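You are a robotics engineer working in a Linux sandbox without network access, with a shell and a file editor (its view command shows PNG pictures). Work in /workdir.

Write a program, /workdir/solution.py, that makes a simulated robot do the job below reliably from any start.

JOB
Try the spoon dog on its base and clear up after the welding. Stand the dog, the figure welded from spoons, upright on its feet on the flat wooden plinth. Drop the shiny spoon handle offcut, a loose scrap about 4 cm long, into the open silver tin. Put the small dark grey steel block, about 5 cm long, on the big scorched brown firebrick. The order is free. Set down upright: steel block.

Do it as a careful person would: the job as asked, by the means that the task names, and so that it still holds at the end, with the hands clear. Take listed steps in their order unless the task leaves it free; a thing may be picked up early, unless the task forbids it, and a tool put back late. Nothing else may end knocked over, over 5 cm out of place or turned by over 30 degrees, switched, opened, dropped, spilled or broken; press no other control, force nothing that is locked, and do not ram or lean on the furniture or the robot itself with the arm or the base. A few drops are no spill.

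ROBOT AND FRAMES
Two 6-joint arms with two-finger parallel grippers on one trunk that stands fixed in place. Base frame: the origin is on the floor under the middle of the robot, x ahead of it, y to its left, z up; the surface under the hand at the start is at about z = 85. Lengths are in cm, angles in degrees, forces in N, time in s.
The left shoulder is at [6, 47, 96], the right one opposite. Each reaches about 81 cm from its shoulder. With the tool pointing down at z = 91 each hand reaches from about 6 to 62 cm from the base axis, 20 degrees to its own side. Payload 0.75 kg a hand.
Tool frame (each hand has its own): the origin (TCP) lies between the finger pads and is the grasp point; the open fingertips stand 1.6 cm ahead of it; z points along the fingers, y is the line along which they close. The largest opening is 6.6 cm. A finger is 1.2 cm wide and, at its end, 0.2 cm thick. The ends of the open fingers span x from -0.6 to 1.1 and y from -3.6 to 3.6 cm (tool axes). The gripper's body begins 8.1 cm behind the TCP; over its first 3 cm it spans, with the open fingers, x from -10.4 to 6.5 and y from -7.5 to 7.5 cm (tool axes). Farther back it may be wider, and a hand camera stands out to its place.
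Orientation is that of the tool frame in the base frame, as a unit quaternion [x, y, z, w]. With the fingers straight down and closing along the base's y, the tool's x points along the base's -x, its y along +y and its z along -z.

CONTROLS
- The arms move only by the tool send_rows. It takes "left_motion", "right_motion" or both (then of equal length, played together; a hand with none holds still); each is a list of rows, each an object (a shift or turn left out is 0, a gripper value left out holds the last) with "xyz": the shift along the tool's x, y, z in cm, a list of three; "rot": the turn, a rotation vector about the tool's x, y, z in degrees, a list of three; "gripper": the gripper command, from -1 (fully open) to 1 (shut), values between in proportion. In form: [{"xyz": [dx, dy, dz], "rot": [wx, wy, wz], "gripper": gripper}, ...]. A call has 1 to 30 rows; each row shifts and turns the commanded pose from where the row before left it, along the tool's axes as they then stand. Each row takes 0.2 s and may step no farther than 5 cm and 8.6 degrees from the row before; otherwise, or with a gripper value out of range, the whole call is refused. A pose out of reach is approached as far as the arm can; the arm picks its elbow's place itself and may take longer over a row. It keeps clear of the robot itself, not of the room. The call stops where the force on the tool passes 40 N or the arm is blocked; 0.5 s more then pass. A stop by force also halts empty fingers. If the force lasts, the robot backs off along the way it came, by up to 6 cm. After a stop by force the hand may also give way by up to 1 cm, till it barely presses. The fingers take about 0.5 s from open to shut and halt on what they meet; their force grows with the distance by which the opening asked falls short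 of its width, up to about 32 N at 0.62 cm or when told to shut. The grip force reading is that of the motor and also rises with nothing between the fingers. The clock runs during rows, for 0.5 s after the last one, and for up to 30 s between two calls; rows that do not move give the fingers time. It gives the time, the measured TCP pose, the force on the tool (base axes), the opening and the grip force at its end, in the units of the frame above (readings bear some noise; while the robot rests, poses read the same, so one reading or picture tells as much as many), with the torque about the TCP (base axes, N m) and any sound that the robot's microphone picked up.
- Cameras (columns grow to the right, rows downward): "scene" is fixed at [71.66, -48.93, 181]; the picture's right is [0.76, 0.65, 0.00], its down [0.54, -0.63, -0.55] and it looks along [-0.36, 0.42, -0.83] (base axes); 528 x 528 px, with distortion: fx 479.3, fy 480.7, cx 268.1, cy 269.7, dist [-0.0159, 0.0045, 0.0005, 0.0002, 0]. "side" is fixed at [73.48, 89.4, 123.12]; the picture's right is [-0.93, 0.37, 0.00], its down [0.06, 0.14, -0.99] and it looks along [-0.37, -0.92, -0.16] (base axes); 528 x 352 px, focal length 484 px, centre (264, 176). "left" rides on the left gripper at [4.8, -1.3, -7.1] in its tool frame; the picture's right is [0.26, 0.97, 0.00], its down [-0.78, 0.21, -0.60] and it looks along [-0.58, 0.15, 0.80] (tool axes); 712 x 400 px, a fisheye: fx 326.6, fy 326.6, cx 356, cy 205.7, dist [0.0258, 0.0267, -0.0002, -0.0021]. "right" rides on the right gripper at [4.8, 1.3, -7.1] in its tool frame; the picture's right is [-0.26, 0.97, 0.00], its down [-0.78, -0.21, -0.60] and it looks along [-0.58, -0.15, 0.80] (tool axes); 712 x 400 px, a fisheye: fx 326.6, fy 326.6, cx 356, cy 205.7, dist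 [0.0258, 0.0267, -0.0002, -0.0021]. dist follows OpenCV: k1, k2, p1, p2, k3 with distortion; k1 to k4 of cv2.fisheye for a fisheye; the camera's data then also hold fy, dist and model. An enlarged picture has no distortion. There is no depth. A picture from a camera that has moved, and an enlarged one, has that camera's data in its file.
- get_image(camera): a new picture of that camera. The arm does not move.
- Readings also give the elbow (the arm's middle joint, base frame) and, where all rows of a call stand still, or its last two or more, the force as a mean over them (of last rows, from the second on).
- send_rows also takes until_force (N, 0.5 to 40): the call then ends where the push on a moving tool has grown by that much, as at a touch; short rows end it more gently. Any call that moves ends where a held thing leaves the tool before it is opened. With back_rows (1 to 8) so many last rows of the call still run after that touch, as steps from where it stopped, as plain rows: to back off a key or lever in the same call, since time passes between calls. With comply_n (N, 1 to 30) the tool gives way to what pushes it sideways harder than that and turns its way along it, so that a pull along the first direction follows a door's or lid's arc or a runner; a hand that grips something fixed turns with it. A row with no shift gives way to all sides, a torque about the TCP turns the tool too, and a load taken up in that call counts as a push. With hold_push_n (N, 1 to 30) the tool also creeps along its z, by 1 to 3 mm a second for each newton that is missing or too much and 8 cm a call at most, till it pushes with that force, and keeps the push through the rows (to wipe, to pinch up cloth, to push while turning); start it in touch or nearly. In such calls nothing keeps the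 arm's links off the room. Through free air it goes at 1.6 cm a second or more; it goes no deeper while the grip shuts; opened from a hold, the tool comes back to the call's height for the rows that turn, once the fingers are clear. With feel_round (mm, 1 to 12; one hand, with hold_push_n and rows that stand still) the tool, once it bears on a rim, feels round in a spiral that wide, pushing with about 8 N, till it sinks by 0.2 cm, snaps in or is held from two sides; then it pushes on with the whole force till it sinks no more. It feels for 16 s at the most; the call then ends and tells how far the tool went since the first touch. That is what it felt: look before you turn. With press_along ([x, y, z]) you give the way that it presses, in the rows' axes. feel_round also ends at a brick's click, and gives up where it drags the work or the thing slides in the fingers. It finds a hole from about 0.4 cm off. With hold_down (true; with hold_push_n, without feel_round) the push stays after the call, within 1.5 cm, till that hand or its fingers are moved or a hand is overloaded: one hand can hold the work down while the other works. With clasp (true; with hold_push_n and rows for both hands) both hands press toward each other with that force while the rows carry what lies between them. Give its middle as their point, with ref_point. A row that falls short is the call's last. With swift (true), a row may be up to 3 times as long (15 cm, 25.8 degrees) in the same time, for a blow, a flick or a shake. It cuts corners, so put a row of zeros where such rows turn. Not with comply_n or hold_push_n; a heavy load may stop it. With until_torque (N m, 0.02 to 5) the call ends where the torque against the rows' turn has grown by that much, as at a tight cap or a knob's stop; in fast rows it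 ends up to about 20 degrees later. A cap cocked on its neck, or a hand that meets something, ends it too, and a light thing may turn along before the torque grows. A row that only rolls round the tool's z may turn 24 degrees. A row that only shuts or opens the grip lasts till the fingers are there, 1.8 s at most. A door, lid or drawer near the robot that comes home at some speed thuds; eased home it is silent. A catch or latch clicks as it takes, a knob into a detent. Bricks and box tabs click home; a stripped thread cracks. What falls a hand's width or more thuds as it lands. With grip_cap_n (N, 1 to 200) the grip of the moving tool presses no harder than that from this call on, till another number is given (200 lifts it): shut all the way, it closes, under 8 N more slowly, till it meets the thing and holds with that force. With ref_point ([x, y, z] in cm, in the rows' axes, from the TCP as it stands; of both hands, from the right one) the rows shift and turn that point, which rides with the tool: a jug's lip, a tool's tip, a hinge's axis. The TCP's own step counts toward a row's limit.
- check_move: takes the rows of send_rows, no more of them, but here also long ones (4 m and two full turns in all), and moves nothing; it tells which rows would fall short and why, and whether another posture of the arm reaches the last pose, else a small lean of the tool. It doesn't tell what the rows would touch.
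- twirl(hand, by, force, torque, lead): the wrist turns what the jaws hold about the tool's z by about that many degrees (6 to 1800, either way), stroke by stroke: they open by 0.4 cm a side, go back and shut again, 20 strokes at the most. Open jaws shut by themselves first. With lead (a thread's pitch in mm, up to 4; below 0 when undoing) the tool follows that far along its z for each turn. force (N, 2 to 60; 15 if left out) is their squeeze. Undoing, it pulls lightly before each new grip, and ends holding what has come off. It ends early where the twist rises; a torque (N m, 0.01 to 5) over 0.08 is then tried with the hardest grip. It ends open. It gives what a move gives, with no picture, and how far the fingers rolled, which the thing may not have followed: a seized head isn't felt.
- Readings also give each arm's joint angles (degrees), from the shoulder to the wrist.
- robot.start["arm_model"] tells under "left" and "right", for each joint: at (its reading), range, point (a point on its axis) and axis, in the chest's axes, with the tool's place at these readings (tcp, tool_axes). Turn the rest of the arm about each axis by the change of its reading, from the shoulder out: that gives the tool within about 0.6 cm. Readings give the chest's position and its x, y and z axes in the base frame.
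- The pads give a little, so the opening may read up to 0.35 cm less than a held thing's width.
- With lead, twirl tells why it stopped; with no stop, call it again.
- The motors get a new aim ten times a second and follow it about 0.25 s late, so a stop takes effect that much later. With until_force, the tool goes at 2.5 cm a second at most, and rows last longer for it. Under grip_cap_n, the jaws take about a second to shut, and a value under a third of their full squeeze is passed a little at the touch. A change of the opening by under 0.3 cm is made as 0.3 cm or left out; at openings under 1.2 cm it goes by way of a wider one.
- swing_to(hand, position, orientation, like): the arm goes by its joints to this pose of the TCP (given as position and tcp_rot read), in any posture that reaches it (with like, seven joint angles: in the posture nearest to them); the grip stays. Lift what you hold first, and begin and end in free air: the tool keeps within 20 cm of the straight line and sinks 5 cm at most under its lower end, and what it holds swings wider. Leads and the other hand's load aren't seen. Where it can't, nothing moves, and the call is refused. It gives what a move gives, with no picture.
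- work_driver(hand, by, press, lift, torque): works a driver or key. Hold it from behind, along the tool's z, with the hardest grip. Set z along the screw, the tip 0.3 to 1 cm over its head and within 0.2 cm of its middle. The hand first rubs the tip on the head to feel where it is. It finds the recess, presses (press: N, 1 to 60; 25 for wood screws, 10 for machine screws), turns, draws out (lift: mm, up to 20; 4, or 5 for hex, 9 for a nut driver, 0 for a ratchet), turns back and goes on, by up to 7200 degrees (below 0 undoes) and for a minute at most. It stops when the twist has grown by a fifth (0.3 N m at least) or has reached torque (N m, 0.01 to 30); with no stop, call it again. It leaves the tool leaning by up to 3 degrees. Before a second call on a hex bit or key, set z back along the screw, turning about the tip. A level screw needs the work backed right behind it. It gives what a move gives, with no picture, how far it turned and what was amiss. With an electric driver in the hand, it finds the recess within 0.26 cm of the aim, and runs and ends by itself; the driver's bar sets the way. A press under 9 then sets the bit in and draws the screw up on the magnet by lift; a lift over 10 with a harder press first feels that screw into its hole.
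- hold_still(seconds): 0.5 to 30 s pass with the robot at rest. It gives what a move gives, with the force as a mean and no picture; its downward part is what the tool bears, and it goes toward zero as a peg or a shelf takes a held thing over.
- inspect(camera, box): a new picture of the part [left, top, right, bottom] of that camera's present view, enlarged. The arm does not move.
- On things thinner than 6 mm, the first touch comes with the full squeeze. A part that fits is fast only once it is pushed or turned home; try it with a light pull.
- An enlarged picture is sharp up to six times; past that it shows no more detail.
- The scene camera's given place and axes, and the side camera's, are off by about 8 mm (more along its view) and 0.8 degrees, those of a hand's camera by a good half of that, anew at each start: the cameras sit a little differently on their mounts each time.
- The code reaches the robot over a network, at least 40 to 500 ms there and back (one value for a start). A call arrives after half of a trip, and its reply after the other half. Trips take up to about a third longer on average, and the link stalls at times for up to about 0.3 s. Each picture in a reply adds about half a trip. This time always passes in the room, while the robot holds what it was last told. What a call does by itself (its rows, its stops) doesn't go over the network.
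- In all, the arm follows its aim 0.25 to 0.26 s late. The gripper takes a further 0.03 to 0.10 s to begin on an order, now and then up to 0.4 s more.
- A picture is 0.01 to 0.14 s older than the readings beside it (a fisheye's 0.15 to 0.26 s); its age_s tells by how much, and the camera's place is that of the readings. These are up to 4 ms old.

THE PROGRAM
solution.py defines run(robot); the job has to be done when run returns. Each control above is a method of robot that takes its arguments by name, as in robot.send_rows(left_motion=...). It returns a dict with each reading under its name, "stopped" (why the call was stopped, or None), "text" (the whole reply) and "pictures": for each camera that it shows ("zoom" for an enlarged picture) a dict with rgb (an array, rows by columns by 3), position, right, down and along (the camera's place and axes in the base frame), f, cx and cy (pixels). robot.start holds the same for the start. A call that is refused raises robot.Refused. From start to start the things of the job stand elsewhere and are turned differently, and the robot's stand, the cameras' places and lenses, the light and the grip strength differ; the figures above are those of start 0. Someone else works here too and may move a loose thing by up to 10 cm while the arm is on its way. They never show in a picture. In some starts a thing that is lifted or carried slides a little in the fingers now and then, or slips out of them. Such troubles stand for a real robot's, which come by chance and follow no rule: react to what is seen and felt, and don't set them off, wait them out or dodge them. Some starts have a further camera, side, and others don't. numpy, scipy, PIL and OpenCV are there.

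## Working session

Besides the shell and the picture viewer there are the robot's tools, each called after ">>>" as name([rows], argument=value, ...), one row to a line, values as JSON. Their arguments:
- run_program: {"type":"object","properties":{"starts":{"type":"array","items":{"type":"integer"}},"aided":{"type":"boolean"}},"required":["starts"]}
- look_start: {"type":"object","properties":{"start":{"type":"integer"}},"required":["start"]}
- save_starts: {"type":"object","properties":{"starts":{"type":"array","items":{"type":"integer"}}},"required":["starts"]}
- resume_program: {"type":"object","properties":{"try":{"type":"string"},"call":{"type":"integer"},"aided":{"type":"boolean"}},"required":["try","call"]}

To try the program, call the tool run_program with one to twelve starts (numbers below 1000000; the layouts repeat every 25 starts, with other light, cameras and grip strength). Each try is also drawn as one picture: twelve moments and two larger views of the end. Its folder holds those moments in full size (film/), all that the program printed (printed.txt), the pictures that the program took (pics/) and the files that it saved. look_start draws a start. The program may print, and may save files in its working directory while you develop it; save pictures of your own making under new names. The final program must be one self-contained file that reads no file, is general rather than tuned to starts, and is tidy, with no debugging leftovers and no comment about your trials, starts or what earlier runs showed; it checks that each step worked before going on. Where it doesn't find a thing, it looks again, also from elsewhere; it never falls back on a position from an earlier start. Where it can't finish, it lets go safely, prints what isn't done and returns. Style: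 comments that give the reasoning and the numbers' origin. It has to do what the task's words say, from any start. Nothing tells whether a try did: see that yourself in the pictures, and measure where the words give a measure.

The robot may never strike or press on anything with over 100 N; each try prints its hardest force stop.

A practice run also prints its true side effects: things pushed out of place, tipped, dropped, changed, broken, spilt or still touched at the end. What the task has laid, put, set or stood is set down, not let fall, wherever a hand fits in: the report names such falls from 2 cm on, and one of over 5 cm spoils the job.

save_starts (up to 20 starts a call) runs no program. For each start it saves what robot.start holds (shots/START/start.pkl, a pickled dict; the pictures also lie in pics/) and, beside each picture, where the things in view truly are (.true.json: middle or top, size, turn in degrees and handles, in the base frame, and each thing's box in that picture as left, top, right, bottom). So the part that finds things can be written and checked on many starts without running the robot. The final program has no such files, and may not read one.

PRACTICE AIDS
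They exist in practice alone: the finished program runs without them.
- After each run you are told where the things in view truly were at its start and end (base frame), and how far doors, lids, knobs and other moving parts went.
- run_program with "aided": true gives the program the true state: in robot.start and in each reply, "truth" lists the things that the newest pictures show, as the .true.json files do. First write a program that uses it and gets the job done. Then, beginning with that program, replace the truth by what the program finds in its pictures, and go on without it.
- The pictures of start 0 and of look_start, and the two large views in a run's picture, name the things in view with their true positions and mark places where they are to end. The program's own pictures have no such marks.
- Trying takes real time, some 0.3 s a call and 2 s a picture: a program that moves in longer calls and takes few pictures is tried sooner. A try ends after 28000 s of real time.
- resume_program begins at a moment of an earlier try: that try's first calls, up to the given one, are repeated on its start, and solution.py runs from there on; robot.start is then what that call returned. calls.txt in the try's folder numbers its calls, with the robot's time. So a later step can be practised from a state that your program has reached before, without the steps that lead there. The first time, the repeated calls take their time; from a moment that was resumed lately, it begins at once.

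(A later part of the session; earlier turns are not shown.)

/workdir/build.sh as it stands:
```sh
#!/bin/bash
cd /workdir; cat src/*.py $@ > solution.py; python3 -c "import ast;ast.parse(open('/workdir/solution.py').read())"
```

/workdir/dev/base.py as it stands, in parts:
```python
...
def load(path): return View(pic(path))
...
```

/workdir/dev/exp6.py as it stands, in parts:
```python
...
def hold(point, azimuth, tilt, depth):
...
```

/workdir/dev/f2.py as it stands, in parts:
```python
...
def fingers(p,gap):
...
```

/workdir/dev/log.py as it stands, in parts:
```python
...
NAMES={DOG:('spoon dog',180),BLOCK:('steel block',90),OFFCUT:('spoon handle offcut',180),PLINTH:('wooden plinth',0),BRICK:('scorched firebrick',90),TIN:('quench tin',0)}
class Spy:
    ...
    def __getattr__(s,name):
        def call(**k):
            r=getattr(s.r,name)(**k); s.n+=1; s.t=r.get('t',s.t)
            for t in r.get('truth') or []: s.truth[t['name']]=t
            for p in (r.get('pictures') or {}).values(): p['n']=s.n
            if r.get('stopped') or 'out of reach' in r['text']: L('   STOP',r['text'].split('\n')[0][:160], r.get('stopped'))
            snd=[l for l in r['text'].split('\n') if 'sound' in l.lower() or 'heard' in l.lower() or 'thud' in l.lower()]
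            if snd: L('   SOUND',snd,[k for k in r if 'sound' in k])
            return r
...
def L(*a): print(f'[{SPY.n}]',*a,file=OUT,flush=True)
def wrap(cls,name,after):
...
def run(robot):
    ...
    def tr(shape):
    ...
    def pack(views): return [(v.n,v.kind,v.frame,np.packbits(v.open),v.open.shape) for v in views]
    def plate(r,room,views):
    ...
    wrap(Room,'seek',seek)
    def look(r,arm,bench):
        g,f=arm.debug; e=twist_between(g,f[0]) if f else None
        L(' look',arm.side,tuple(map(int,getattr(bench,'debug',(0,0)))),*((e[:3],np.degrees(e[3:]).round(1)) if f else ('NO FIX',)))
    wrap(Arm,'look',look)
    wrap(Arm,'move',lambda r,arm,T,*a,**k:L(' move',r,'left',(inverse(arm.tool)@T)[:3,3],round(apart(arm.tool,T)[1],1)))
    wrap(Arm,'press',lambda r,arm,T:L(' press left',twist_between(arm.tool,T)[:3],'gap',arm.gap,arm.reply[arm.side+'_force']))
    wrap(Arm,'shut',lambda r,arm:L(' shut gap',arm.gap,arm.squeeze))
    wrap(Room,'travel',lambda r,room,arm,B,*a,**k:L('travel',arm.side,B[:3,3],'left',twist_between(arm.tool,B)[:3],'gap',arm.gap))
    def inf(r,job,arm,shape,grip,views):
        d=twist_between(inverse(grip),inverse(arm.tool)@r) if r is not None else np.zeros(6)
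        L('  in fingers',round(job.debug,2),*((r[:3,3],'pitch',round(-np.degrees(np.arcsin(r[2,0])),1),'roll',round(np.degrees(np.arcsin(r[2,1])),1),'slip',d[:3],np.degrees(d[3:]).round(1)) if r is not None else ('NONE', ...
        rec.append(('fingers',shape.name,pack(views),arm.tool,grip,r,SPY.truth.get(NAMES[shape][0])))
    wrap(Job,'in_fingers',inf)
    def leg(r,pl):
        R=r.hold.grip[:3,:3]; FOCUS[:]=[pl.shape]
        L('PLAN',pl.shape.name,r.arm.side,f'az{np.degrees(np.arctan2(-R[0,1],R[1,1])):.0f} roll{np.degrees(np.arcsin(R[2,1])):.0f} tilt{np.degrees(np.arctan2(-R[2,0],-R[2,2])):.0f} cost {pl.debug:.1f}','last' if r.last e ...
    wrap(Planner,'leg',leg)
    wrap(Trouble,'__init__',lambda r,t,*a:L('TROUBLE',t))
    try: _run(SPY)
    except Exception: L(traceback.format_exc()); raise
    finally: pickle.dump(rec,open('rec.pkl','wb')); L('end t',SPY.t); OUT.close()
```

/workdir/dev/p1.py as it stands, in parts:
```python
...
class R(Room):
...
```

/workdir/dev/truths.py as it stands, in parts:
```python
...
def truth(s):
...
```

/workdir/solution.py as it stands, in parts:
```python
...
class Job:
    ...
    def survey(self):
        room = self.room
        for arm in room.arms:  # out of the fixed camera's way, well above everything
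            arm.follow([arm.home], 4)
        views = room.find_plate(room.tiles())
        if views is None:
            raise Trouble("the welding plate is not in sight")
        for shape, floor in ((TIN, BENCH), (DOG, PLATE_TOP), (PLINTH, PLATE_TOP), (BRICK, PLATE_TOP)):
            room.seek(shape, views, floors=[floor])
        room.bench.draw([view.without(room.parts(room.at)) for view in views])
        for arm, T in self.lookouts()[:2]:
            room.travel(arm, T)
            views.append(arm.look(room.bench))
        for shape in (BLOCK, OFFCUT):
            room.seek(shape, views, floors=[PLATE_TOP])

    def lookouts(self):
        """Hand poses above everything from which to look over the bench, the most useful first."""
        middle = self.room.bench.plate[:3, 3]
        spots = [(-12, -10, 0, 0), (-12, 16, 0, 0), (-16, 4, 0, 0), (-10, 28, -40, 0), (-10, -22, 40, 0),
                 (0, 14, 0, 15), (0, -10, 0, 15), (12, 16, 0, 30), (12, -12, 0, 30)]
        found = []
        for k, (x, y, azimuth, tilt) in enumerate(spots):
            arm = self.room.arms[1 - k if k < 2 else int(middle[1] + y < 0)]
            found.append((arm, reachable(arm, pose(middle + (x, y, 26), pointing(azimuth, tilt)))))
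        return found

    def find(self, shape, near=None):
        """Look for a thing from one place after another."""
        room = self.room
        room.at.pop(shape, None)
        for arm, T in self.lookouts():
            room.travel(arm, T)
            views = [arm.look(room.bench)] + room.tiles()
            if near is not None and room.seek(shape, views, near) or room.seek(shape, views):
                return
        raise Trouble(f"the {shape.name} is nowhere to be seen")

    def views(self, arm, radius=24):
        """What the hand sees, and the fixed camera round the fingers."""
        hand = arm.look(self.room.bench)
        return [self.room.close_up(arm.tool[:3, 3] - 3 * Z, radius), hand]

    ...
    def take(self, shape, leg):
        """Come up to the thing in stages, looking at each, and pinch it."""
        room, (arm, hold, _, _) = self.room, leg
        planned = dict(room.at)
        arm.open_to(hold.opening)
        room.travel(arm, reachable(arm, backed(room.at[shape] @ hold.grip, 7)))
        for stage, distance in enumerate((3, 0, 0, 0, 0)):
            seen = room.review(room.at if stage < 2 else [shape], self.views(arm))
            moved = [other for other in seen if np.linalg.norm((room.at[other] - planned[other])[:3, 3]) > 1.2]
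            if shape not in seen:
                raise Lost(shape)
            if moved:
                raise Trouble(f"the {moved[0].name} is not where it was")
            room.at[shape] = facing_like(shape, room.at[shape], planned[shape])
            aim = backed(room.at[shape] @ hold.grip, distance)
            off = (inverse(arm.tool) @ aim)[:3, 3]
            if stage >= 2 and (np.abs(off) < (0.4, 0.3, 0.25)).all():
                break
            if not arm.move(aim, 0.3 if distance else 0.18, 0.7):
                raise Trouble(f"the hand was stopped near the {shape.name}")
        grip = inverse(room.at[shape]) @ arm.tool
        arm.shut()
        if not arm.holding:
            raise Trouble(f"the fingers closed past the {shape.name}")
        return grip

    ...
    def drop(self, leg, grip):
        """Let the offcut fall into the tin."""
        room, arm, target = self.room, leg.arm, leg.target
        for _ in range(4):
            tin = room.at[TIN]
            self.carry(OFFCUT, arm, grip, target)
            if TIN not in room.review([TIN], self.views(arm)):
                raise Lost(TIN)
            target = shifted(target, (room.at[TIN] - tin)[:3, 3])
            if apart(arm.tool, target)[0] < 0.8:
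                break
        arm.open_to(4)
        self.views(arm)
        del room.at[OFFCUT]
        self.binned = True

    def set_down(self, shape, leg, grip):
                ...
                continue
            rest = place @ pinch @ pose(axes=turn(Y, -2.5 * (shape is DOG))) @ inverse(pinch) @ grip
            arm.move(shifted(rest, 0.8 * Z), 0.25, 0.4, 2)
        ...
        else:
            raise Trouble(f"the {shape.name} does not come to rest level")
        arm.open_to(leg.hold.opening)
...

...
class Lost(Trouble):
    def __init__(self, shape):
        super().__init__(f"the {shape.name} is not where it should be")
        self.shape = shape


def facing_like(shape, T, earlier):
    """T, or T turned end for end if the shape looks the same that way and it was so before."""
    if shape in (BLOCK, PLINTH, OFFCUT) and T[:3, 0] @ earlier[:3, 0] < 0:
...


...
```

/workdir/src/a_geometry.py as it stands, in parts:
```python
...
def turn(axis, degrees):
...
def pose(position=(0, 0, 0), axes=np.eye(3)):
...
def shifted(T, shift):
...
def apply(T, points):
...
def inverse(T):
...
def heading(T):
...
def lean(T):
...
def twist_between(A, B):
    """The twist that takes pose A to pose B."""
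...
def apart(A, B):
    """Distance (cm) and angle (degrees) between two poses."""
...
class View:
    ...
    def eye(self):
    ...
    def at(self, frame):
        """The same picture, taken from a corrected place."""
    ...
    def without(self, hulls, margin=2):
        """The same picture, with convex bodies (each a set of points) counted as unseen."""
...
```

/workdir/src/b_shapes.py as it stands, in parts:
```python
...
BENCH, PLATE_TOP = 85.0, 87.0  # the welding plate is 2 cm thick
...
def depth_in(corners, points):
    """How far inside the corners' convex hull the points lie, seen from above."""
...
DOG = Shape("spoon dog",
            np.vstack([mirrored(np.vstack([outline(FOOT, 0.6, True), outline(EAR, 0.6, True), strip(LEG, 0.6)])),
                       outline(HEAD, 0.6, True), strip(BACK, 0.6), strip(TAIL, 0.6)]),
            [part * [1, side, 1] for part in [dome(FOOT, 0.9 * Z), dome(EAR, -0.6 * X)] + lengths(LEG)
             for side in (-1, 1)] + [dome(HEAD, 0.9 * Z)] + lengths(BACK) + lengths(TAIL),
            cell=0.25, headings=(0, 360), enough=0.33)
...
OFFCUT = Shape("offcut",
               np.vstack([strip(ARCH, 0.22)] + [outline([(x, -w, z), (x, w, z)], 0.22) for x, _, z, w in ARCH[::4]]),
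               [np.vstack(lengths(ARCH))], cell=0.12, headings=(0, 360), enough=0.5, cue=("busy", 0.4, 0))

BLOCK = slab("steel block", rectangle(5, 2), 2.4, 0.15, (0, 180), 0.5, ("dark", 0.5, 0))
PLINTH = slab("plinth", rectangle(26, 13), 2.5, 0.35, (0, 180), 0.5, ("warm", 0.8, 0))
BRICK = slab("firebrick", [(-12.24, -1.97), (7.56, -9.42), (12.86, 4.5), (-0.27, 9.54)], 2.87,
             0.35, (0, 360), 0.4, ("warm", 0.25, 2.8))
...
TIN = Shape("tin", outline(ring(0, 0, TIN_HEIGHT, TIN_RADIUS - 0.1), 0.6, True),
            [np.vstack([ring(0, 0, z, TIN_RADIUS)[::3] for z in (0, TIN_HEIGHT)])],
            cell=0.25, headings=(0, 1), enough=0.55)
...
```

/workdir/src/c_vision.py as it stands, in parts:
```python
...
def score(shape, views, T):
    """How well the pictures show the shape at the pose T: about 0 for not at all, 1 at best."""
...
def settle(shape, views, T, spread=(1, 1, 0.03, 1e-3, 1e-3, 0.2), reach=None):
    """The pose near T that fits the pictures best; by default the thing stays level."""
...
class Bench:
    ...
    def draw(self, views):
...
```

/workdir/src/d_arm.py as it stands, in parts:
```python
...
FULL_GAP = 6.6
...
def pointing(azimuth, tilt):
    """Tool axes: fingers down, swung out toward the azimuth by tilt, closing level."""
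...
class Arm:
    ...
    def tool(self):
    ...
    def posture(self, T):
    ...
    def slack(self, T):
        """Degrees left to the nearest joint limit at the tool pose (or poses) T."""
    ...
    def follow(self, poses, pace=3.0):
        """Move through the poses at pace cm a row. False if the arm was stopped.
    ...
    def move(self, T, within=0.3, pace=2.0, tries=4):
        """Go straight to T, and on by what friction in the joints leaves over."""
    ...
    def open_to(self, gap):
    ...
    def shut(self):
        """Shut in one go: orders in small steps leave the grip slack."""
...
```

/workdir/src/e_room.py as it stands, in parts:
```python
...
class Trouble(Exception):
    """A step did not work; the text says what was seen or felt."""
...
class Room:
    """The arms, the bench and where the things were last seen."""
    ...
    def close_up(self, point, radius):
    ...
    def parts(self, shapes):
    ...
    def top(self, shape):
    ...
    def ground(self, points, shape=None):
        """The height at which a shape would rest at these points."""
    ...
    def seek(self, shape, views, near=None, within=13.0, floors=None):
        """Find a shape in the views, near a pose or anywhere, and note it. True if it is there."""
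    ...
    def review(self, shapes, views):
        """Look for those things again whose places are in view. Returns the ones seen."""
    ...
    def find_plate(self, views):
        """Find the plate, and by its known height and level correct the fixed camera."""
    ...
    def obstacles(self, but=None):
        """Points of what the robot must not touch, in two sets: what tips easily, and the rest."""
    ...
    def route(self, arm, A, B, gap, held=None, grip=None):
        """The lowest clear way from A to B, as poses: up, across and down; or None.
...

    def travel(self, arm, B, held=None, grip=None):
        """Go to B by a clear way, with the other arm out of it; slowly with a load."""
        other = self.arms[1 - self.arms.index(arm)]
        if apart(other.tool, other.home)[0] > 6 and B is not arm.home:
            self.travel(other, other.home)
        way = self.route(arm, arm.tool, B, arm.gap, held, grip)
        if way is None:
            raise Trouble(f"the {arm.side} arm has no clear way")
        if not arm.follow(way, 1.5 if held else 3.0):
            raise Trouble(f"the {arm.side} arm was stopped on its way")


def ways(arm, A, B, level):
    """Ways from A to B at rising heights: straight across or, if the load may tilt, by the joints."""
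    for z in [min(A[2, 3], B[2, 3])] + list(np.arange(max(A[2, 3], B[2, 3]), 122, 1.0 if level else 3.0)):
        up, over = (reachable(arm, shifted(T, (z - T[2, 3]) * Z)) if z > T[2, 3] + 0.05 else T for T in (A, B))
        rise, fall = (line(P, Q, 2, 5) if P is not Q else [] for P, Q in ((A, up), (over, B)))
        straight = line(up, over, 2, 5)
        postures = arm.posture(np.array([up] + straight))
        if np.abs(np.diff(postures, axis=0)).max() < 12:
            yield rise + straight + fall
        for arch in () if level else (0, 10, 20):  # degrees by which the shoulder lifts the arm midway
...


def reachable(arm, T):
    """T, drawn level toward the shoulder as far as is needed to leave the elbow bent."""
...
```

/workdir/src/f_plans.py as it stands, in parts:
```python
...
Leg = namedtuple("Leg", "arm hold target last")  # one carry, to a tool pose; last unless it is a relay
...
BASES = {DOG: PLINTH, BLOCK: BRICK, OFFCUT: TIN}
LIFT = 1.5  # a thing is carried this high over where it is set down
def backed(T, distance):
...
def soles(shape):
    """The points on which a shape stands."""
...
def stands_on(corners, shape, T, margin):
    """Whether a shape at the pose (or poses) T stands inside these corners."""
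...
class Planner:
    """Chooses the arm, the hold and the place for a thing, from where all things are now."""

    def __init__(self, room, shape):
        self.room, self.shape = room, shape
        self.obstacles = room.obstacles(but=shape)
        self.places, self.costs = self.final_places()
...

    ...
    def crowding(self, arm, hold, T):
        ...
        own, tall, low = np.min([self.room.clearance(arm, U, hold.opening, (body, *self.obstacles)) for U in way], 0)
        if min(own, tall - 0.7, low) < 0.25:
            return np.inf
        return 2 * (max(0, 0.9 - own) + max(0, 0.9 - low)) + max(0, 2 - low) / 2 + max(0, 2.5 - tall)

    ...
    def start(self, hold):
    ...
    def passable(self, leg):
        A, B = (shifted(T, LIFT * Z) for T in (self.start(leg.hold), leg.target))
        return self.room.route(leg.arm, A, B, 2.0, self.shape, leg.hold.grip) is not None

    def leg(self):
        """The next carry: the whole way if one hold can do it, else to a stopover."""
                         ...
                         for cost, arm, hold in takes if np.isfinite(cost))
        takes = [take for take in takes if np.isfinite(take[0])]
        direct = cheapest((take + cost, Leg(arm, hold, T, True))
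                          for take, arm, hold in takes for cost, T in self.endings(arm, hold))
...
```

```bash
cd /workdir/dev; (S=DOG,BLOCK,OFFCUT python3 p3.py $(seq 0 12) > /tmp/a.txt 2>&1 &  S=DOG,BLOCK,OFFCUT python3 p3.py $(seq 13 24) > /tmp/b.txt 2>&1; wait); cat /tmp/a.txt /tmp/b.txt | sed 's/  */ /g' | grep -v "block" | cut -d'|' -f1,3 | sed 's/ [0-9]*s//g; s/n dog/dog/; s/ffcut/off/' | awk '{if($1!=p)printf "\n"; p=$1; printf "%s;", $0}'; python3 - <<'E'
from p1 import *
for n in range(25):
    r=R(n); t=r.at[TIN][:2,3]; print(n,t.round(),[round(np.hypot(*(t-a.foot[:2]))) for a in r.arms],'dog',r.at[DOG][:2,3].round(),'pl',r.at[PLINTH][:2,3].round(),end=' | ' if n%2==0 else '\n')
E
```

```text
 0 dog r az -0 roll 0 tilt -0 c0.0 -> | 5/8.0 z102 n13 ; 0 off r az -0 roll -9 tilt 15 c6.7 -> | 5/1.2 z118 n37 ;
 1 dog l az -0 roll -8 tilt -0 c1.3 RL | 5/8.0 z99 n9 ; 1 dog r az -0 roll 8 tilt 10 c0.5 -> | 5/8.0 z102 n10 ; 1 off l az -0 roll -9 tilt -0 c3.9 -> | 5/2.4 z102 n25 ;
 2 dog l az -0 roll -8 tilt -0 c0.8 RL | 5/8.0 z99 n8 ; 2 dog r az -0 roll 0 tilt -0 c0.0 -> | 5/8.0 z102 n10 ; 2 off l az -0 roll -9 tilt -0 c3.7 -> | 5/2.4 z102 n23 ;
 3 dog r az -0 roll 0 tilt -0 c0.0 -> | 5/8.0 z102 n16 ; 3 off r az -0 roll -9 tilt 15 c5.6 -> | 5/2.4 z104 n35 ;
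 4 dog l az -0 roll -22 tilt 10 c3.2 -> | 5/8.0 z102 n13 ; 4 off l az -0 roll -9 tilt -0 c3.9 -> | 5/2.4 z104 n26 ;
 5 dog r az -0 roll 15 tilt 10 c2.2 -> | 5/8.0 z107 n17 ; 5 off l az -0 roll -9 tilt -0 c3.7 -> | 5/2.4 z112 n29 ;
 6 dog l az -0 roll -8 tilt -0 c0.9 RL | 5/8.0 z99 n6 ; 6 dog r az -0 roll 0 tilt 10 c0.4 -> | 5/8.0 z102 n11 ; 6 off l az -0 roll -9 tilt -0 c3.8 -> | 5/1.9 z102 n23 ;
 7 dog l az -0 roll -8 tilt 10 c2.3 RL | 5/8.0 z99 n6 ; 7 dog r az -0 roll 15 tilt 10 c1.3 -> | 5/8.0 z102 n9 ; 7 off l az -0 roll -9 tilt -0 c3.9 -> | 5/1.9 z102 n23 ;
 8 dog r az -0 roll 0 tilt 10 c0.4 -> | 5/8.0 z102 n12 ; 8 off l az -0 roll -9 tilt -0 c9.5 -> | 5/2.8 z106 n50 ;
 9 dog l az -0 roll -22 tilt 10 c3.6 -> | 5/8.0 z102 n12 ; 9 off l az -0 roll -9 tilt -0 c3.8 -> | 5/1.9 z103 n24 ;
10 dog l az -0 roll -22 tilt 10 c2.9 -> | 5/8.0 z102 n15 ;10 off l az -0 roll -9 tilt -0 c4.1 -> | 5/2.4 z104 n27 ;
11 dog l az -0 roll -15 tilt 5 c1.1 -> | 5/8.0 z102 n13 ;11 off l az -0 roll -9 tilt -0 c3.9 -> | 5/2.4 z104 n26 ;
12 dog r az -0 roll 0 tilt -0 c0.0 -> | 5/8.0 z102 n15 ;12 off r az -0 roll -9 tilt 15 c5.5 -> | 5/2.4 z111 n41 ;
13 dog r az -0 roll 0 tilt -0 c0.0 -> | 5/8.0 z102 n15 ;13 off r az -0 roll -9 tilt 15 c5.5 -> | 5/2.4 z111 n42 ;
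14 dog l az -0 roll 0 tilt 10 c1.6 RL | 5/8.0 z100 n21 ;14 dog r az -0 roll 8 tilt -0 c0.5 -> | 5/8.0 z102 n12 ;14 off l az -0 roll -9 tilt -0 c4.0 -> | 5/2.4 z102 n25 ;
15 dog l az -0 roll -8 tilt -0 c0.7 RL | 5/8.0 z99 n8 ;15 dog r az -0 roll 0 tilt -0 c0.0 -> | 5/8.0 z102 n10 ;15 off l az -0 roll -9 tilt -0 c3.8 -> | 5/1.9 z103 n24 ;
16 dog r az -0 roll 0 tilt -0 c0.0 -> | 5/8.0 z102 n13 ;16 off r az -0 roll -9 tilt 15 c6.2 -> | 5/1.4 z118 n66 ;
17 dog r az -0 roll 0 tilt -0 c0.0 -> | 5/8.0 z102 n14 ;17 off r az -0 roll -9 tilt 15 c5.2 -> | 5/1.9 z111 n47 ;
18 dog l az -0 roll -22 tilt 10 c3.1 -> | 5/8.0 z102 n14 ;18 off l az -0 roll -9 tilt -0 c3.9 -> | 5/2.4 z103 n24 ;
19 dog r az -0 roll 0 tilt -0 c0.0 -> | 5/8.0 z102 n13 ;19 off r az -0 roll -9 tilt 15 c6.2 -> | 5/1.6 z117 n36 ;
20 dog l az -0 roll -8 tilt -0 c0.7 RL | 5/8.0 z99 n8 ;20 dog r az -0 roll 0 tilt -0 c0.0 -> | 5/8.0 z102 n11 ;20 off l az -0 roll -9 tilt -0 c3.9 -> | 5/2.4 z103 n24 ;
21 dog r az -0 roll 0 tilt -0 c0.1 -> | 5/8.0 z102 n12 ;21 off r az -0 roll -9 tilt 15 c6.8 -> | 5/1.0 z118 n38 ;
22 dog l az -0 roll -15 tilt 10 c1.4 -> | 5/8.0 z102 n14 ;22 off l az -0 roll -9 tilt -0 c4.0 -> | 5/2.4 z104 n26 ;
23 dog l az -0 roll -8 tilt -0 c0.7 RL | 5/8.0 z99 n8 ;23 dog r az -0 roll 0 tilt -0 c0.0 -> | 5/8.0 z102 n9 ;23 off l az -0 roll -9 tilt -0 c4.0 -> | 5/2.2 z103 n25 ;
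24 dog r az -0 roll 15 tilt 10 c2.2 -> | 5/8.0 z110 n20 ;24 off l az -0 roll -9 tilt -0 c4.0 -> | 5/2.5 z112 n29 ;0 [ 72. -19.] [93, 72] dog [ 44. -12.] pl [ 40. -34.] | 1 [73. 14.] [74, 90] dog [49. 13.] pl [ 43. -12.]
2 [66.  7.] [72, 81] dog [44.  8.] pl [ 34. -16.] | 3 [ 72. -13.] [89, 74] dog [ 44. -12.] pl [ 34. -38.]
4 [72. 15.] [73, 90] dog [44. 13.] pl [38. -8.] | 5 [69. 10.] [73, 85] dog [44.  3.] pl [ 40. -18.]
6 [68. 14.] [70, 87] dog [44.  8.] pl [ 36. -16.] | 7 [70. 15.] [71, 89] dog [49.  8.] pl [ 47. -11.]
8 [66. -7.] [81, 72] dog [44. -2.] pl [ 41. -23.] | 9 [67. 13.] [70, 85] dog [44. 13.] pl [40. -8.]
10 [74. 17.] [74, 93] dog [44. 18.] pl [38. -7.] | 11 [75. 24.] [73, 99] dog [44. 18.] pl [38. -2.]
12 [ 72. -19.] [93, 71] dog [ 44. -12.] pl [ 38. -38.] | 13 [ 70. -13.] [88, 72] dog [ 44. -12.] pl [ 37. -37.]
14 [74. 18.] [74, 94] dog [49. 13.] pl [ 39. -12.] | 15 [65.  8.] [71, 81] dog [44.  8.] pl [ 36. -16.]
16 [ 73. -22.] [96, 72] dog [ 44. -12.] pl [ 38. -32.] | 17 [ 72. -28.] [100, 69] dog [ 49. -17.] pl [ 44. -40.]
18 [66.  8.] [72, 82] dog [44. 13.] pl [36. -9.] | 19 [ 73. -20.] [95, 72] dog [ 44. -12.] pl [ 34. -32.]
20 [67.  9.] [72, 83] dog [44.  8.] pl [ 40. -18.] | 21 [ 73. -19.] [94, 73] dog [ 44. -12.] pl [ 40. -32.]
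22 [74. 22.] [73, 97] dog [44. 18.] pl [36. -5.] | 23 [68.  6.] [74, 82] dog [44.  8.] pl [ 37. -16.]
24 [70. 11.] [74, 86] dog [44.  3.] pl [ 38. -19.] | 
```

```bash
cd /workdir/dev; python3 - <<'E'
from p1 import *
for n in (5,24):
    room=R(n); pl=Planner(room,DOG); leg=pl.leg(); arm,h=leg.arm,leg.hold; S=pl.start(h); B=shifted(leg.target,LIFT*Z)
    print(n,arm.posture(S).round(),arm.posture(B).round(),arm.slack(S),arm.slack(B))
    ob=room.obstacles(but=DOG)
    for k,w in enumerate(ways(arm,S,B,True)):
        if k in (1,2,4):
            body=[apply(T@inverse(h.grip),DOG.body) for T in w]
            print(k,'slack',arm.slack(np.array(w)).round(),'\n low',np.array([cKDTree(ob[1]).query(b)[0].min() for b in body]).round(1),'\n gr',np.array([(b[:,2]-room.ground(b)).min() for b in body]).round(1))
E
```

```text
5 [50. 44. 39. 10. 82. 24.] [41.  2. 97.  5. 64. 41.] 6.563479361936743 48.522411629612805
1 slack [ 7.  6.  5.  3.  1. 13. 21. 28. 34. 40. 43. 44. 45. 46. 49. 52. 49.] 
 low [5.8 5.4 5.5 6.3 7.4 6.8 6.5 6.5 6.5 6.5 6.5 6.5 6.5 6.5 4.8 3.2 1.5] 
 gr [1.8 3.6 5.4 7.2 9.  9.  9.  6.5 6.5 6.5 6.5 6.5 6.5 6.5 4.8 3.2 1.5]
2 slack [ 7.  7.  6.  5.  3.  1. 12. 21. 27. 33. 38. 41. 42. 43. 44. 48. 52. 49.] 
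 low [5.9 5.3 5.3 5.9 6.9 8.1 7.6 7.5 7.5 7.5 7.5 7.5 7.5 7.5 7.5 5.5 3.5 1.5] 
 gr [ 1.7  3.3  5.   6.7  8.3 10.  10.   7.5  7.5  7.5  7.5  7.5  7.5  7.5  7.5  5.5  3.5  1.5]
4 slack [ 7.  8.  8.  8.  7.  5.  3.  1. 12. 20. 26. 31. 35. 36. 37. 38. 42. 45. 49. 52. 49.] 
 low [ 5.8  5.2  5.1  5.6  6.6  7.8  9.1 10.6 10.5 10.5 10.5 10.5 10.5 10.5 10.5 10.5  8.7  6.9  5.1  3.3  1.5] 
 gr [ 1.6  3.2  4.9  6.5  8.1  9.8 11.4 13.  10.5 10.5 10.5 10.5 10.5 10.5 10.5 10.5  8.7  6.9  5.1  3.3  1.5]
24 [50. 44. 39. 10. 82. 24.] [ 41.  -1. 101.   4.  63.  45.] 6.563479361936743 47.53078712139458
1 slack [ 7.  8.  7.  7.  5.  3.  1. 12. 21. 28. 33. 37. 38. 40. 41. 41. 45. 49. 51. 48.] 
 low [ 7.3  6.7  6.5  6.9  7.7  8.8 10.1  9.7  9.5  9.5  9.5  9.5  9.5  9.5  9.5  9.5  7.5  5.5  3.5  1.5] 
 gr [ 1.7  3.4  5.1  6.9  8.6 10.3 12.  12.  12.   9.5  9.5  9.5  9.5  9.5  9.5  9.5  7.5  5.5  3.5  1.5]
2 slack [ 7.  8.  8.  8.  7.  5.  3.  1. 12. 20. 26. 32. 35. 37. 38. 39. 39. 43. 46. 50. 51. 48.] 
 low [ 7.3  6.7  6.4  6.7  7.4  8.3  9.5 10.9 10.6 10.5 10.5 10.5 10.5 10.5 10.5 10.5 10.5  8.7  6.9  5.1  3.3  1.5] 
 gr [ 1.6  3.2  4.9  6.5  8.1  9.8 11.4 13.  13.  10.5 10.5 10.5 10.5 10.5 10.5 10.5 10.5  8.7  6.9  5.1  3.3  1.5]
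4 slack [ 8.  9.  9.  9.  8.  7.  6.  4.  1. 12. 20. 26. 31. 32. 34. 35. 35. 39. 43. 46. 50. 51. 48.] 
 low [ 7.2  6.5  6.3  6.6  7.3  8.4  9.7 11.1 12.6 12.5 12.5 12.5 12.5 12.5 12.5 12.5 12.5 10.7  8.8  7.   5.2  3.3  1.5] 
 gr [ 1.7  3.3  5.   6.7  8.3 10.  11.7 13.3 15.  12.5 12.5 12.5 12.5 12.5 12.5 12.5 12.5 10.7  8.8  7.   5.2  3.3  1.5]
```

```bash
cd /workdir && python3 - <<'E'
s=open('src/e_room.py').read()
s=s.replace("if np.abs(np.diff(postures, axis=0)).max() < 12:","if np.abs(np.diff(postures[:, 3:], axis=0)).max() < 15:  # or the wrist would have to spin")
a=s.index('    def travel('); b=s.index('def ways(')
s=s[:a]+'''    def travel(self, arm, B, held=None, grip=None):
        """Go to B by a clear way, with the other arm out of it; slowly with a load. False if stopped."""
        if B is not arm.home:
            self.park(other for other in self.arms if other is not arm)
        way = self.route(arm, arm.tool, B, arm.gap, held, grip)
        if way is None:
            raise Trouble(f"the {arm.side} arm has no clear way")
        return arm.follow(way, 1.5 if held else 3.0)

    def go(self, arm, B):
        """Take an empty hand to B; after a stop the way is planned anew."""
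        if not any(self.travel(arm, B) for _ in range(2)):
            raise Trouble(f"the {arm.side} arm is stopped on its way")

    def park(self, arms):
        for arm in arms:
            if apart(arm.tool, arm.home)[0] > 6:
                self.go(arm, arm.home)


'''+s[b:]
open('src/e_room.py','w').write(s)

s=open('src/f_plans.py').read()
s=s.replace('''    def __init__(self, room, shape):
        self.room, self.shape = room, shape
''','''    def __init__(self, room, shape, holder=None):
        """holder: the arm and the hold in which the thing is already, if it is."""
        self.room, self.shape, self.holder = room, shape, holder
''')
s=s.replace('''        if min(own, tall - 0.7, low) < 0.25:
            return np.inf
''','''        if self.holder and hold is self.holder[1]:
            own = 1
        if min(own, tall - 0.7, low) < 0.25:
            return np.inf
''')
s=s.replace('''        A, B = (shifted(T, LIFT * Z) for T in (self.start(leg.hold), leg.target))
        return self.room.route(leg.arm, A, B, 2.0, self.shape, leg.hold.grip) is not None
''','''        B = shifted(leg.target, LIFT * Z) if self.places is not None or not leg.last else leg.target
        return self.room.route(leg.arm, self.start(leg.hold), B, 2.0, self.shape, leg.hold.grip) is not None
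''')
s=s.replace('''        takes = [take for take in takes if np.isfinite(take[0])]
''','''        takes = [(0, *self.holder)] if self.holder else [take for take in takes if np.isfinite(take[0])]
''')
open('src/f_plans.py','w').write(s)

s=open('src/b_shapes.py').read()
s=s.replace('0.35, (0, 180), 0.5, ("warm", 0.8, 0))','0.35, (0, 180), 0.72, ("warm", 0.8, 0))')
s=s.replace('0.15, (0, 180), 0.5, ("dark", 0.5, 0))','0.15, (0, 180), 0.44, ("dark", 0.5, 0))')
open('src/b_shapes.py','w').write(s)
E
cat > src/g_job.py <<'E'

# ----------------------------------------------------------------------- job

PINCH = np.array([0.4, 0, 0.9])  # the middle of the pads, in the tool frame


class Lost(Trouble):
    def __init__(self, shape):
        super().__init__(f"the {shape.name} is not where it should be")
        self.shape = shape


def pitch(T):
    """Degrees by which a shape's front end hangs down."""
    return -np.degrees(np.arcsin(T[2, 0]))


def pitched(T, about, degrees):
    """The pose T, turned nose down about one of its own points."""
    return T @ pose(about) @ pose(axes=turn(Y, degrees)) @ pose(-np.asarray(about))


def levelled(shape, T):
    """Where a shape that leans on one end of its base comes to rest if rocked back."""
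    ends = soles(shape)[:, 0]
    U = pitched(T, (ends.max() if pitch(T) > 0 else ends.min(), 0, 0), -pitch(T))
    return pose(U[:3, 3], turn(Z, heading(U)))


class Job:
    def __init__(self, robot):
        self.room = Room(robot)
        self.binned = False

    # ---- finding

    def survey(self):
        room = self.room
        for arm in room.arms:  # out of the fixed camera's way, well above everything
            arm.follow([arm.home], 4)
        for swing in (0, 30, -30):
            for arm in room.arms if swing else ():
                arm.follow([pose(arm.shoulder, turn(Z, swing * arm.sign)) @ shifted(arm.home, -arm.shoulder)], 4)
            views = room.find_plate(room.tiles())
            if views:
                break
        else:
            raise Trouble("the welding plate is not in sight")
        for shape, floor in ((TIN, BENCH), (DOG, PLATE_TOP), (PLINTH, PLATE_TOP), (BRICK, PLATE_TOP)):
            room.seek(shape, views, floors=[floor])
        room.bench.draw([view.without(room.parts(room.at)) for view in views])
        for arm, T in self.lookouts()[:2]:
            room.go(arm, T)
            views.append(arm.look(room.bench))
        for shape in (BLOCK, OFFCUT):
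            room.seek(shape, views, floors=[PLATE_TOP])

    def lookouts(self):
        """Hand poses above everything from which to look over the bench, the most useful first."""
        middle = self.room.bench.plate[:3, 3]
        spots = [(-12, -10, 0, 0), (-12, 16, 0, 0), (-16, 4, 0, 0), (-10, 28, -40, 0), (-10, -22, 40, 0),
                 (0, 14, 0, 15), (0, -10, 0, 15), (12, 16, 0, 30), (12, -12, 0, 30)]
        found = []
        for k, (x, y, azimuth, tilt) in enumerate(spots):
            arm = self.room.arms[1 - k if k < 2 else int(middle[1] + y < 0)]
            found.append((arm, reachable(arm, pose(middle + (x, y, 26), pointing(azimuth, tilt)))))
        return found

    def find(self, shape):
        """Look for a thing from one place after another, first round where it was last."""
        room = self.room
        last = room.at.get(shape)
        room.park(room.arms)
        tiles = room.tiles()
        room.review([other for other in room.at if other is not shape], tiles)
        if shape.radius > 4 and room.seek(shape, tiles):
            return
        tries = [(arm, T, None) for arm, T in self.lookouts()]
        if last is not None:  # a hand camera sees best what lies some 10 cm ahead of the fingers
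            nearest = sorted(tries, key=lambda one: np.hypot(*(one[1][:2, 3] + (10, 0) - last[:2, 3])))
            tries = [(arm, T, last) for arm, T, _ in nearest[:3]] + tries
        for arm, T, near in tries:
            if room.route(arm, arm.tool, T, arm.gap):
                room.go(arm, T)
                if room.seek(shape, tiles + [arm.look(room.bench)], near, within=16):
                    return
        raise Trouble(f"the {shape.name} is nowhere to be seen")

    def views(self, arm, radius=24):
        """What the hand sees, and the fixed camera round the fingers."""
        hand = arm.look(self.room.bench)
        return [self.room.close_up(arm.tool[:3, 3] - 3 * Z, radius), hand]

    def moved(self, since):
        """The things, of those given with their earlier poses, that someone has moved."""
        return [shape for shape, T in since.items() if np.linalg.norm((self.room.at[shape] - T)[:3, 3]) > 1.2]

    def in_fingers(self, arm, shape, views):
        """Find a thing that is between the fingers; it may have slid or swung there."""
        T = self.room.at[shape]
        pinch = apply(inverse(T) @ arm.tool, PINCH)
        guesses = [pitched(T @ pose(slide), pinch, angle) for angle in range(-42, 43, 3)
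                   for slide in (0 * X, X, -X, -0.5 * Z)]
        guesses += [pitched(T, (soles(shape)[:, 0].max(), 0, 0), angle) for angle in range(3, 45, 3)]
        guesses = sorted(guesses, key=lambda guess: -score(shape, views, guess))[:3] + [T]
        fits = [settle(shape, views, guess, (0.5, 0.5, 0.5, 0.06, 0.06, 0.06)) for guess in guesses]
        best, T = max(((score(shape, views, fit) + 0.1 * shape.enough * (fit is fits[-1]), fit) for fit in fits),
                      key=lambda match: match[0])
        self.debug = best, self.room.at[shape]
        if best > 0.7 * shape.enough:
            self.room.at[shape] = T
        return best > 0.7 * shape.enough

    # ---- handling

    def take(self, shape, leg):
        """Come up to the thing in stages, looking at each, and pinch it."""
        room, (arm, hold, _, _) = self.room, leg
        planned = dict(room.at)
        arm.open_to(hold.opening)
        room.go(arm, reachable(arm, backed(room.at[shape] @ hold.grip, 7)))
        for stage, distance in enumerate((3, 0, 0, 0, 0)):
            if shape not in room.review(room.at if stage < 2 else [shape], self.views(arm)):
                raise Lost(shape)
            for other in self.moved(planned):
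                raise Trouble(f"the {other.name} is not where it was")
            room.at[shape] = facing_like(shape, room.at[shape], planned[shape])
            aim = backed(room.at[shape] @ hold.grip, distance)
            if stage >= 2 and (np.abs((inverse(arm.tool) @ aim)[:3, 3]) < (0.4, 0.3, 0.25)).all():
                break
            if not arm.move(aim, 0.3 if distance else 0.18, 0.7):
                raise Trouble(f"the hand was stopped near the {shape.name}")
        arm.shut()
        if not arm.holding:
            raise Trouble(f"the fingers closed past the {shape.name}")

    def holding(self, shape, arm, move, *args):
        """Make a move with a thing in the hand, and keep track of the thing."""
        grip = inverse(self.room.at[shape]) @ arm.tool
        result = move(*args)
        self.room.at[shape] = arm.tool @ inverse(grip)
        if not arm.holding:
            raise Lost(shape)
        return result

    def carry(self, shape, leg):
        """Bring the thing over the end of its leg, and return that leg as it then is."""
        room, arm = self.room, leg.arm
        for _ in range(8):
            others = {other: T for other, T in room.at.items() if other is not shape}
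            grip = inverse(room.at[shape]) @ arm.tool
            arrived = self.holding(shape, arm, room.travel, arm, self.over_end(shape, leg, grip), shape, grip)
            views = self.views(arm)
            seen = self.holding(shape, arm, lambda: None) or self.in_fingers(arm, shape, views)
            room.review(others, views)
            grip = inverse(room.at[shape]) @ arm.tool
            aim = self.over_end(shape, leg, grip)
            if self.moved(others) or arm.slack(aim) < -2:
                leg = Planner(room, shape, (arm, leg.hold._replace(grip=grip))).leg()
            elif arrived and apart(arm.tool, aim)[0] < 1 and apart(arm.tool, aim)[1] < 4:
                return leg
        raise Trouble(f"the {shape.name} does not stay still in the fingers")

    def over_end(self, shape, leg, grip):
        """The tool's pose before it lets go or lowers the thing, for the grip as it now is."""
        if shape is OFFCUT and leg.last:
            return leg.target
        place = leg.target @ inverse(leg.hold.grip)
        # The dog's weight is so near its toes that it falls on its nose if let go 2 degrees
        # off level either way. Brought down heels first, it is pressed flat between the pads.
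        return shifted(pitched(place, apply(grip, PINCH), -2.5 * (shape is DOG)) @ grip, LIFT * Z)

    def drop(self, arm):
        """Let the offcut fall into the tin."""
        room = self.room
        if TIN not in room.review([TIN], self.views(arm)):
            raise Lost(TIN)
        if depth_in(room.parts([TIN])[0], room.parts([OFFCUT])[0]).min() < 0.5:
            raise Trouble("the offcut is not over the tin's mouth")
        arm.open_to(3)
        if self.in_fingers(arm, OFFCUT, self.views(arm)):
            arm.open_to(FULL_GAP)
        del room.at[OFFCUT]
        self.binned = True

    def set_down(self, shape, leg):
        """Stand the thing on what is under it, and let go once it rests flat."""
        room, arm = self.room, leg.arm
        floor = (leg.target @ inverse(leg.hold.grip))[2, 3]
        rest = shifted(self.over_end(shape, leg, inverse(room.at[shape]) @ arm.tool), -LIFT * Z)
        self.holding(shape, arm, arm.move, shifted(rest, 0.8 * Z), 0.25, 0.4, 2)
        for _ in range(6):
            self.holding(shape, arm, arm.press, rest)
            self.in_fingers(arm, shape, self.views(arm))
            T = room.at[shape]
            if abs(pitch(T)) < (1.2 if shape is DOG else 12) and room.parts([shape])[0][:, 2].min() < floor + 0.4:
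                arm.open_to(leg.hold.opening)
                self.in_fingers(arm, shape, self.views(arm))
                T = room.at[shape]
                if shape is not DOG or pitch(T) < 5:
                    room.at[shape] = pose(np.r_[T[:2, 3], floor], turn(Z, heading(T)))
                    return
                arm.shut()  # it has tipped against the hand, and its back is still between the fingers
            # The pinch is a hinge: with its toes on the ground the thing is drawn upright by it.
            pinch, flat = apply(inverse(T) @ arm.tool, PINCH), levelled(shape, T)
            flat[2, 3] = floor
            rest = shifted(arm.tool, apply(flat, pinch) - apply(T, pinch))
        raise Trouble(f"the {shape.name} does not come to rest level")

    def withdraw(self, arm):
        arm.follow([reachable(arm, backed(arm.tool, distance)) for distance in (3, 7)], 1.0)

    def done(self, shape):
        if shape is OFFCUT:
            return self.binned
        base, at = BASES[shape], self.room.at
        return (shape in at and base in at and abs(at[shape][2, 3] - self.room.top(base)) < 0.5
                and lean(at[shape]) < 5 and stands_on(self.room.parts([base])[0], shape, at[shape], 0.3))

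    def shift(self, shape, leg):
        """Take the thing, carry it and leave it; whatever happens, the hand ends open and drawn back."""
        room, arm = self.room, leg.arm
        origin = None
        try:
            self.take(shape, leg)
            origin = room.at[shape]
            leg = self.carry(shape, leg)
            if shape is OFFCUT and leg.last:
                self.drop(arm)
            else:
                self.set_down(shape, leg)
        except Trouble:
            if origin is not None and arm.holding:  # back to where it stood, rather than let it fall
                self.set_down(shape, self.carry(shape, Leg(arm, leg.hold, origin @ leg.hold.grip, False)))
            raise
        finally:
            arm.open_to(max(arm.gap, leg.hold.opening))
            self.withdraw(arm)
        if shape in room.at and shape not in room.review([shape], self.views(arm)):
            raise Lost(shape)

    def deliver(self, shape):
        room = self.room
        for _ in range(6):
            for needed in (BASES[shape], shape):
                if needed not in room.at and not self.done(shape):
                    self.find(needed)
            if self.done(shape):
                return
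            leg = Planner(room, shape).leg()
            try:
                self.shift(shape, leg)
            except Trouble as trouble:
                print(trouble)
                if isinstance(trouble, Lost):
                    self.find(trouble.shape)

    def order(self):
        """The dog goes first, to free the plate, unless on the plinth it would bar the way to the tin."""
        at = self.room.at
        if all(shape in at for shape in (DOG, PLINTH, TIN)):
            tin = at[TIN][:3, 3]
            foot = min((arm.foot for arm in self.room.arms), key=lambda foot: np.linalg.norm(foot - tin))
            dog, plinth = (abs(np.cross(tin - foot, at[shape][:3, 3] - foot)[2]) for shape in (DOG, PLINTH))
            if plinth < dog:
                return OFFCUT, DOG, BLOCK
        return DOG, OFFCUT, BLOCK

    def check(self):
        """With the hands clear, look once more at what has been set down."""
        room = self.room
        room.park(room.arms)
        seen = room.review(room.at, room.tiles())
        for shape in (DOG, BLOCK):
            if shape not in seen and self.done(shape):
                self.find(shape)
        room.park(room.arms)


def facing_like(shape, T, earlier):
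    """T, or T turned end for end if the shape looks the same that way and it was so before."""
    if shape in (BLOCK, PLINTH, OFFCUT) and T[:3, 0] @ earlier[:3, 0] < 0:
        return T @ pose(axes=turn(Z, 180))
    return T


def run(robot):
    job = Job(robot)
    try:
        job.survey()
        for _ in range(2):  # what cannot be done at first may be once the rest is out of the way
            for shape in job.order():
                try:
                    job.deliver(shape)
                except Trouble as trouble:
                    print(trouble)
            job.check()
            if all(job.done(shape) for shape in BASES):
                break
    except Trouble as trouble:
        print(trouble)
    for shape, base in BASES.items():
        print(f"{shape.name} to the {base.name}: {'done' if job.done(shape) else 'NOT done'}")
E
python3 - <<'E'
s=open('/workdir/dev/log.py').read()
a=s.index('    def inf('); b=s.index("    wrap(Job,'in_fingers',inf)")
s=s[:a]+'''    def inf(r,job,arm,shape,views):
        sc,before=job.debug; T=job.room.at[shape]; d=twist_between(np.eye(4),inverse(before)@T)
        L('  in fingers',round(sc,2),*((T[:3,3],'pitch',round(pitch(T),1),'roll',round(np.degrees(np.arcsin(T[2,1])),1),'chg',d[:3],np.degrees(d[3:]).round(1)) if r else ('NONE',)),tr(shape))
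        rec.append(('fingers',shape.name,pack(views),arm.tool,before,T,SPY.truth.get(NAMES[shape][0])))
'''+s[b:]
s=s.replace("""L(' look',arm.side,tuple(map(int,getattr(bench,'debug',(0,0)))),*((e[:3],np.degrees(e[3:]).round(1)) if f else ('NO FIX',)))""",
"""(not f or np.abs(e[:3]).max()>.25) and L(' look',arm.side,tuple(map(int,getattr(bench,'debug',(0,0)))),*((e[:3],np.degrees(e[3:]).round(1)) if f else ('NO FIX',)))""")
s=s.replace("L('travel',arm.side,B[:3,3],'left',twist_between(arm.tool,B)[:3],'gap',arm.gap)","L('travel',arm.side,r,B[:3,3].round(),room.debug,'left',round(apart(arm.tool,B)[0],1),'gap',arm.gap)")
s=s.replace("r['text'].split('\\n')[0][:160], r.get('stopped'))","[l[:150] for l in r['text'].split('\\n') if 'reach' in l], r.get('stopped'))")
s=s.replace("for p in (r.get('pictures') or {}).values(): p['n']=s.n","for p in (r.get('pictures') or {}).values(): p['n']=s.n")
open('/workdir/dev/log.py','w').write(s)
E
./build.sh dev/log.py
```

```text
(no output)
```

>>> run_program(starts=[0,4], aided=true)

```text
start 0: the program ran to its end; ended at 239 s after 122 calls; force stops 0; side effects: none; picture: runs/017_start0/film.png
truly, at the start (base frame, cm): spoon dog middle [43.6, -12.2, 96.2], turned -152.0 degrees; wooden plinth middle [40.0, -33.6, 88.2], turned -172.0 degrees; spoon handle offcut middle [30.4, 9.5, 87.5], turned -112.0 degrees; quench tin middle [72.0, -18.6, 90.7], turned 3.0 degrees; steel block middle [25.6, -5.9, 88.2], turned -11.0 degrees; scorched firebrick middle [41.9, 6.8, 88.5], turned -90.0 degrees; bent spoon leg middle [32.9, 36.7, 91.1], turned -80.0 degrees; welding plate middle [38.8, -15.3, 86.0], turned -90.0 degrees; teaspoon middle [31.5, 51.0, 85.4], turned -90.0 degrees; teaspoon middle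 [39.9, 48.5, 85.4], turned -93.0 degrees; bent spoon leg middle [37.6, 29.5, 91.1], turned -110.0 degrees; teaspoon middle [44.6, 48.0, 85.4], turned -86.0 degrees; spoon handle middle [34.1, 62.5, 85.4], turned to 0.0 degrees (shut 0.0, open 90.0); spoon handle middle [39.2, 61.5, 85.4], turned to 0.0 degrees (shut 0.0, open 90.0); spoon handle middle [44.8, 61.5, 85.4], turned to 0.0 degrees (shut 0.0, open 90.0); earth clamp lever middle [26.3, 20.0, 89.8], turned to -1.0 degrees (shut 0.0, open 22.0)
truly, at the end (base frame, cm): spoon dog middle [40.1, -33.6, 98.7], turned -172.0 degrees; wooden plinth middle [40.0, -33.6, 88.2], turned -172.0 degrees; spoon handle offcut middle [68.8, -18.1, 85.9], turned 69.0 degrees; quench tin middle [72.0, -18.6, 90.7], turned 3.0 degrees; steel block middle [44.8, 8.8, 91.1], turned 6.0 degrees; scorched firebrick middle [42.8, 8.3, 88.5], turned -97.0 degrees; teaspoon middle [31.5, 51.0, 85.4], turned -90.0 degrees; bent spoon leg middle [32.9, 36.7, 91.1], turned -80.0 degrees; teaspoon middle [39.9, 48.5, 85.4], turned -93.0 degrees; spoon handle middle [34.1, 62.5, 85.4], turned to 0.0 degrees (shut 0.0, open 90.0); spoon handle middle [39.2, 61.5, 85.4], turned to 0.0 degrees (shut 0.0, open 90.0); bent spoon leg middle [37.6, 29.5, 91.1], turned -110.0 degrees; teaspoon middle [44.6, 48.0, 85.4], turned -86.0 degrees; spoon handle middle [44.8, 61.5, 85.4], turned to 0.0 degrees (shut 0.0, open 90.0); earth clamp lever middle [26.3, 20.0, 89.8], turned to -1.0 degrees (shut 0.0, open 22.0); tablespoon middle [34.0, 73.4, 85.5], turned -89.0 degrees
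truly, parts that move: spoon handle turns from 0 (shut) to 90 (open) degrees: 0 at the start, 0 to 0 on the way, 0 at the end; spoon handle turns from 0 (shut) to 90 (open) degrees: 0 at the start, 0 to 0 on the way, 0 at the end; spoon handle turns from 0 (shut) to 90 (open) degrees: 0 at the start, 0 to 0 on the way, 0 at the end; earth clamp lever turns from 0 (shut) to 22 (open) degrees: -1 at the start, -1.1 to -1 on the way, -1 at the end; lamp head turns from 0 (shut) to 60 (open) degrees: 0 at the start, 0 to 0 on the way, 0 at the end; lamp arm turns from 0 (shut) to 35 (open) degrees: 0 at the start, 0 to 0 on the way, 0 at the end; spoon handle turns from 0 (shut) to 90 (open) degrees: 0 at the start, 0 to 0 on the way, 0 at the end; tape hook slides from 0 (shut) to 70 (open) mm: -0 at the start, -0 to -0 on the way, -0 at the end
the steel block is not where it was
spoon dog to the plinth: done
steel block to the firebrick: done
offcut to the tin: done

start 4: the program ran to its end; ended at 526 s after 184 calls; force stops 0; side effects: spoon dog was dropped, not set down; spoon dog was let fall 5 cm into its place; picture: runs/017_start4/film.png
truly, at the start (base frame, cm): spoon dog middle [43.6, 12.8, 96.2], turned -152.0 degrees; wooden plinth middle [38.0, -7.9, 88.2], turned -176.0 degrees; spoon handle offcut middle [30.4, 34.5, 87.5], turned -112.0 degrees; quench tin middle [71.6, 14.7, 90.7], turned 132.0 degrees; steel block middle [27.5, 18.1, 88.2], turned -8.0 degrees; scorched firebrick middle [41.9, 31.8, 88.5], turned -90.0 degrees; lamp arm middle [51.0, -55.4, 120.1], turned to 0.0 degrees (shut 0.0, open 35.0); earth clamp lever middle [26.3, 45.0, 89.8], turned to -1.0 degrees (shut 0.0, open 22.0); bent spoon leg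 middle [37.6, 54.5, 91.1], turned -110.0 degrees; earth clamp middle [26.3, 44.6, 86.2], turned -90.0 degrees; lamp button middle [48.6, -56.2, 86.6], slid to -0.0 (shut 0.0, open 0.4); bent spoon leg middle [32.9, 61.7, 91.1], turned -80.0 degrees; pliers middle [49.8, 51.1, 85.8], turned 90.0 degrees; welding plate middle [38.8, 9.7, 86.0], turned -90.0 degrees; broken firebrick middle [59.9, 46.0, 86.5], turned -90.0 degrees
truly, at the end (base frame, cm): spoon dog middle [36.7, -12.5, 91.9], turned 166.0 degrees; wooden plinth middle [38.0, -7.9, 88.2], turned -176.0 degrees; spoon handle offcut middle [70.9, 13.0, 85.9], turned 169.0 degrees; quench tin middle [71.6, 14.7, 90.7], turned 132.0 degrees; steel block middle [45.2, 23.7, 91.1], turned 21.0 degrees; scorched firebrick middle [43.1, 22.9, 88.5], turned -84.0 degrees; earth clamp lever middle [26.3, 45.0, 89.8], turned to -1.0 degrees (shut 0.0, open 22.0); lamp arm middle [51.0, -55.4, 120.1], turned to 0.0 degrees (shut 0.0, open 35.0); earth clamp middle [26.3, 44.6, 86.2], turned -90.0 degrees; bent spoon leg middle [37.6, 54.5, 91.1], turned -110.0 degrees; bent spoon leg middle [32.9, 61.7, 91.1], turned -80.0 degrees; lamp button middle [48.6, -56.2, 86.6], slid to -0.0 (shut 0.0, open 0.4); pliers middle [49.8, 51.1, 85.8], turned 90.0 degrees; teaspoon middle [31.5, 76.0, 85.4], turned -90.0 degrees; teaspoon middle [39.9, 73.5, 85.4], turned -93.0 degrees; teaspoon middle [44.6, 73.0, 85.4], turned -86.0 degrees
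truly, parts that move: lamp arm turns from 0 (shut) to 35 (open) degrees: 0 at the start, 0 to 0 on the way, 0 at the end; earth clamp lever turns from 0 (shut) to 22 (open) degrees: -1 at the start, -1 to -1 on the way, -1 at the end; lamp button slides from 0 (shut) to 4 (open) mm: -0 at the start, -0 to -0 on the way, -0 at the end; tape hook slides from 0 (shut) to 70 (open) mm: -0 at the start, -0 to -0 on the way, -0 at the end
the spoon dog is not where it should be
the spoon dog is nowhere to be seen
the firebrick is not where it was
the spoon dog is not where it should be
the spoon dog is nowhere to be seen
spoon dog to the plinth: NOT done
steel block to the firebrick: done
offcut to the tin: done
```

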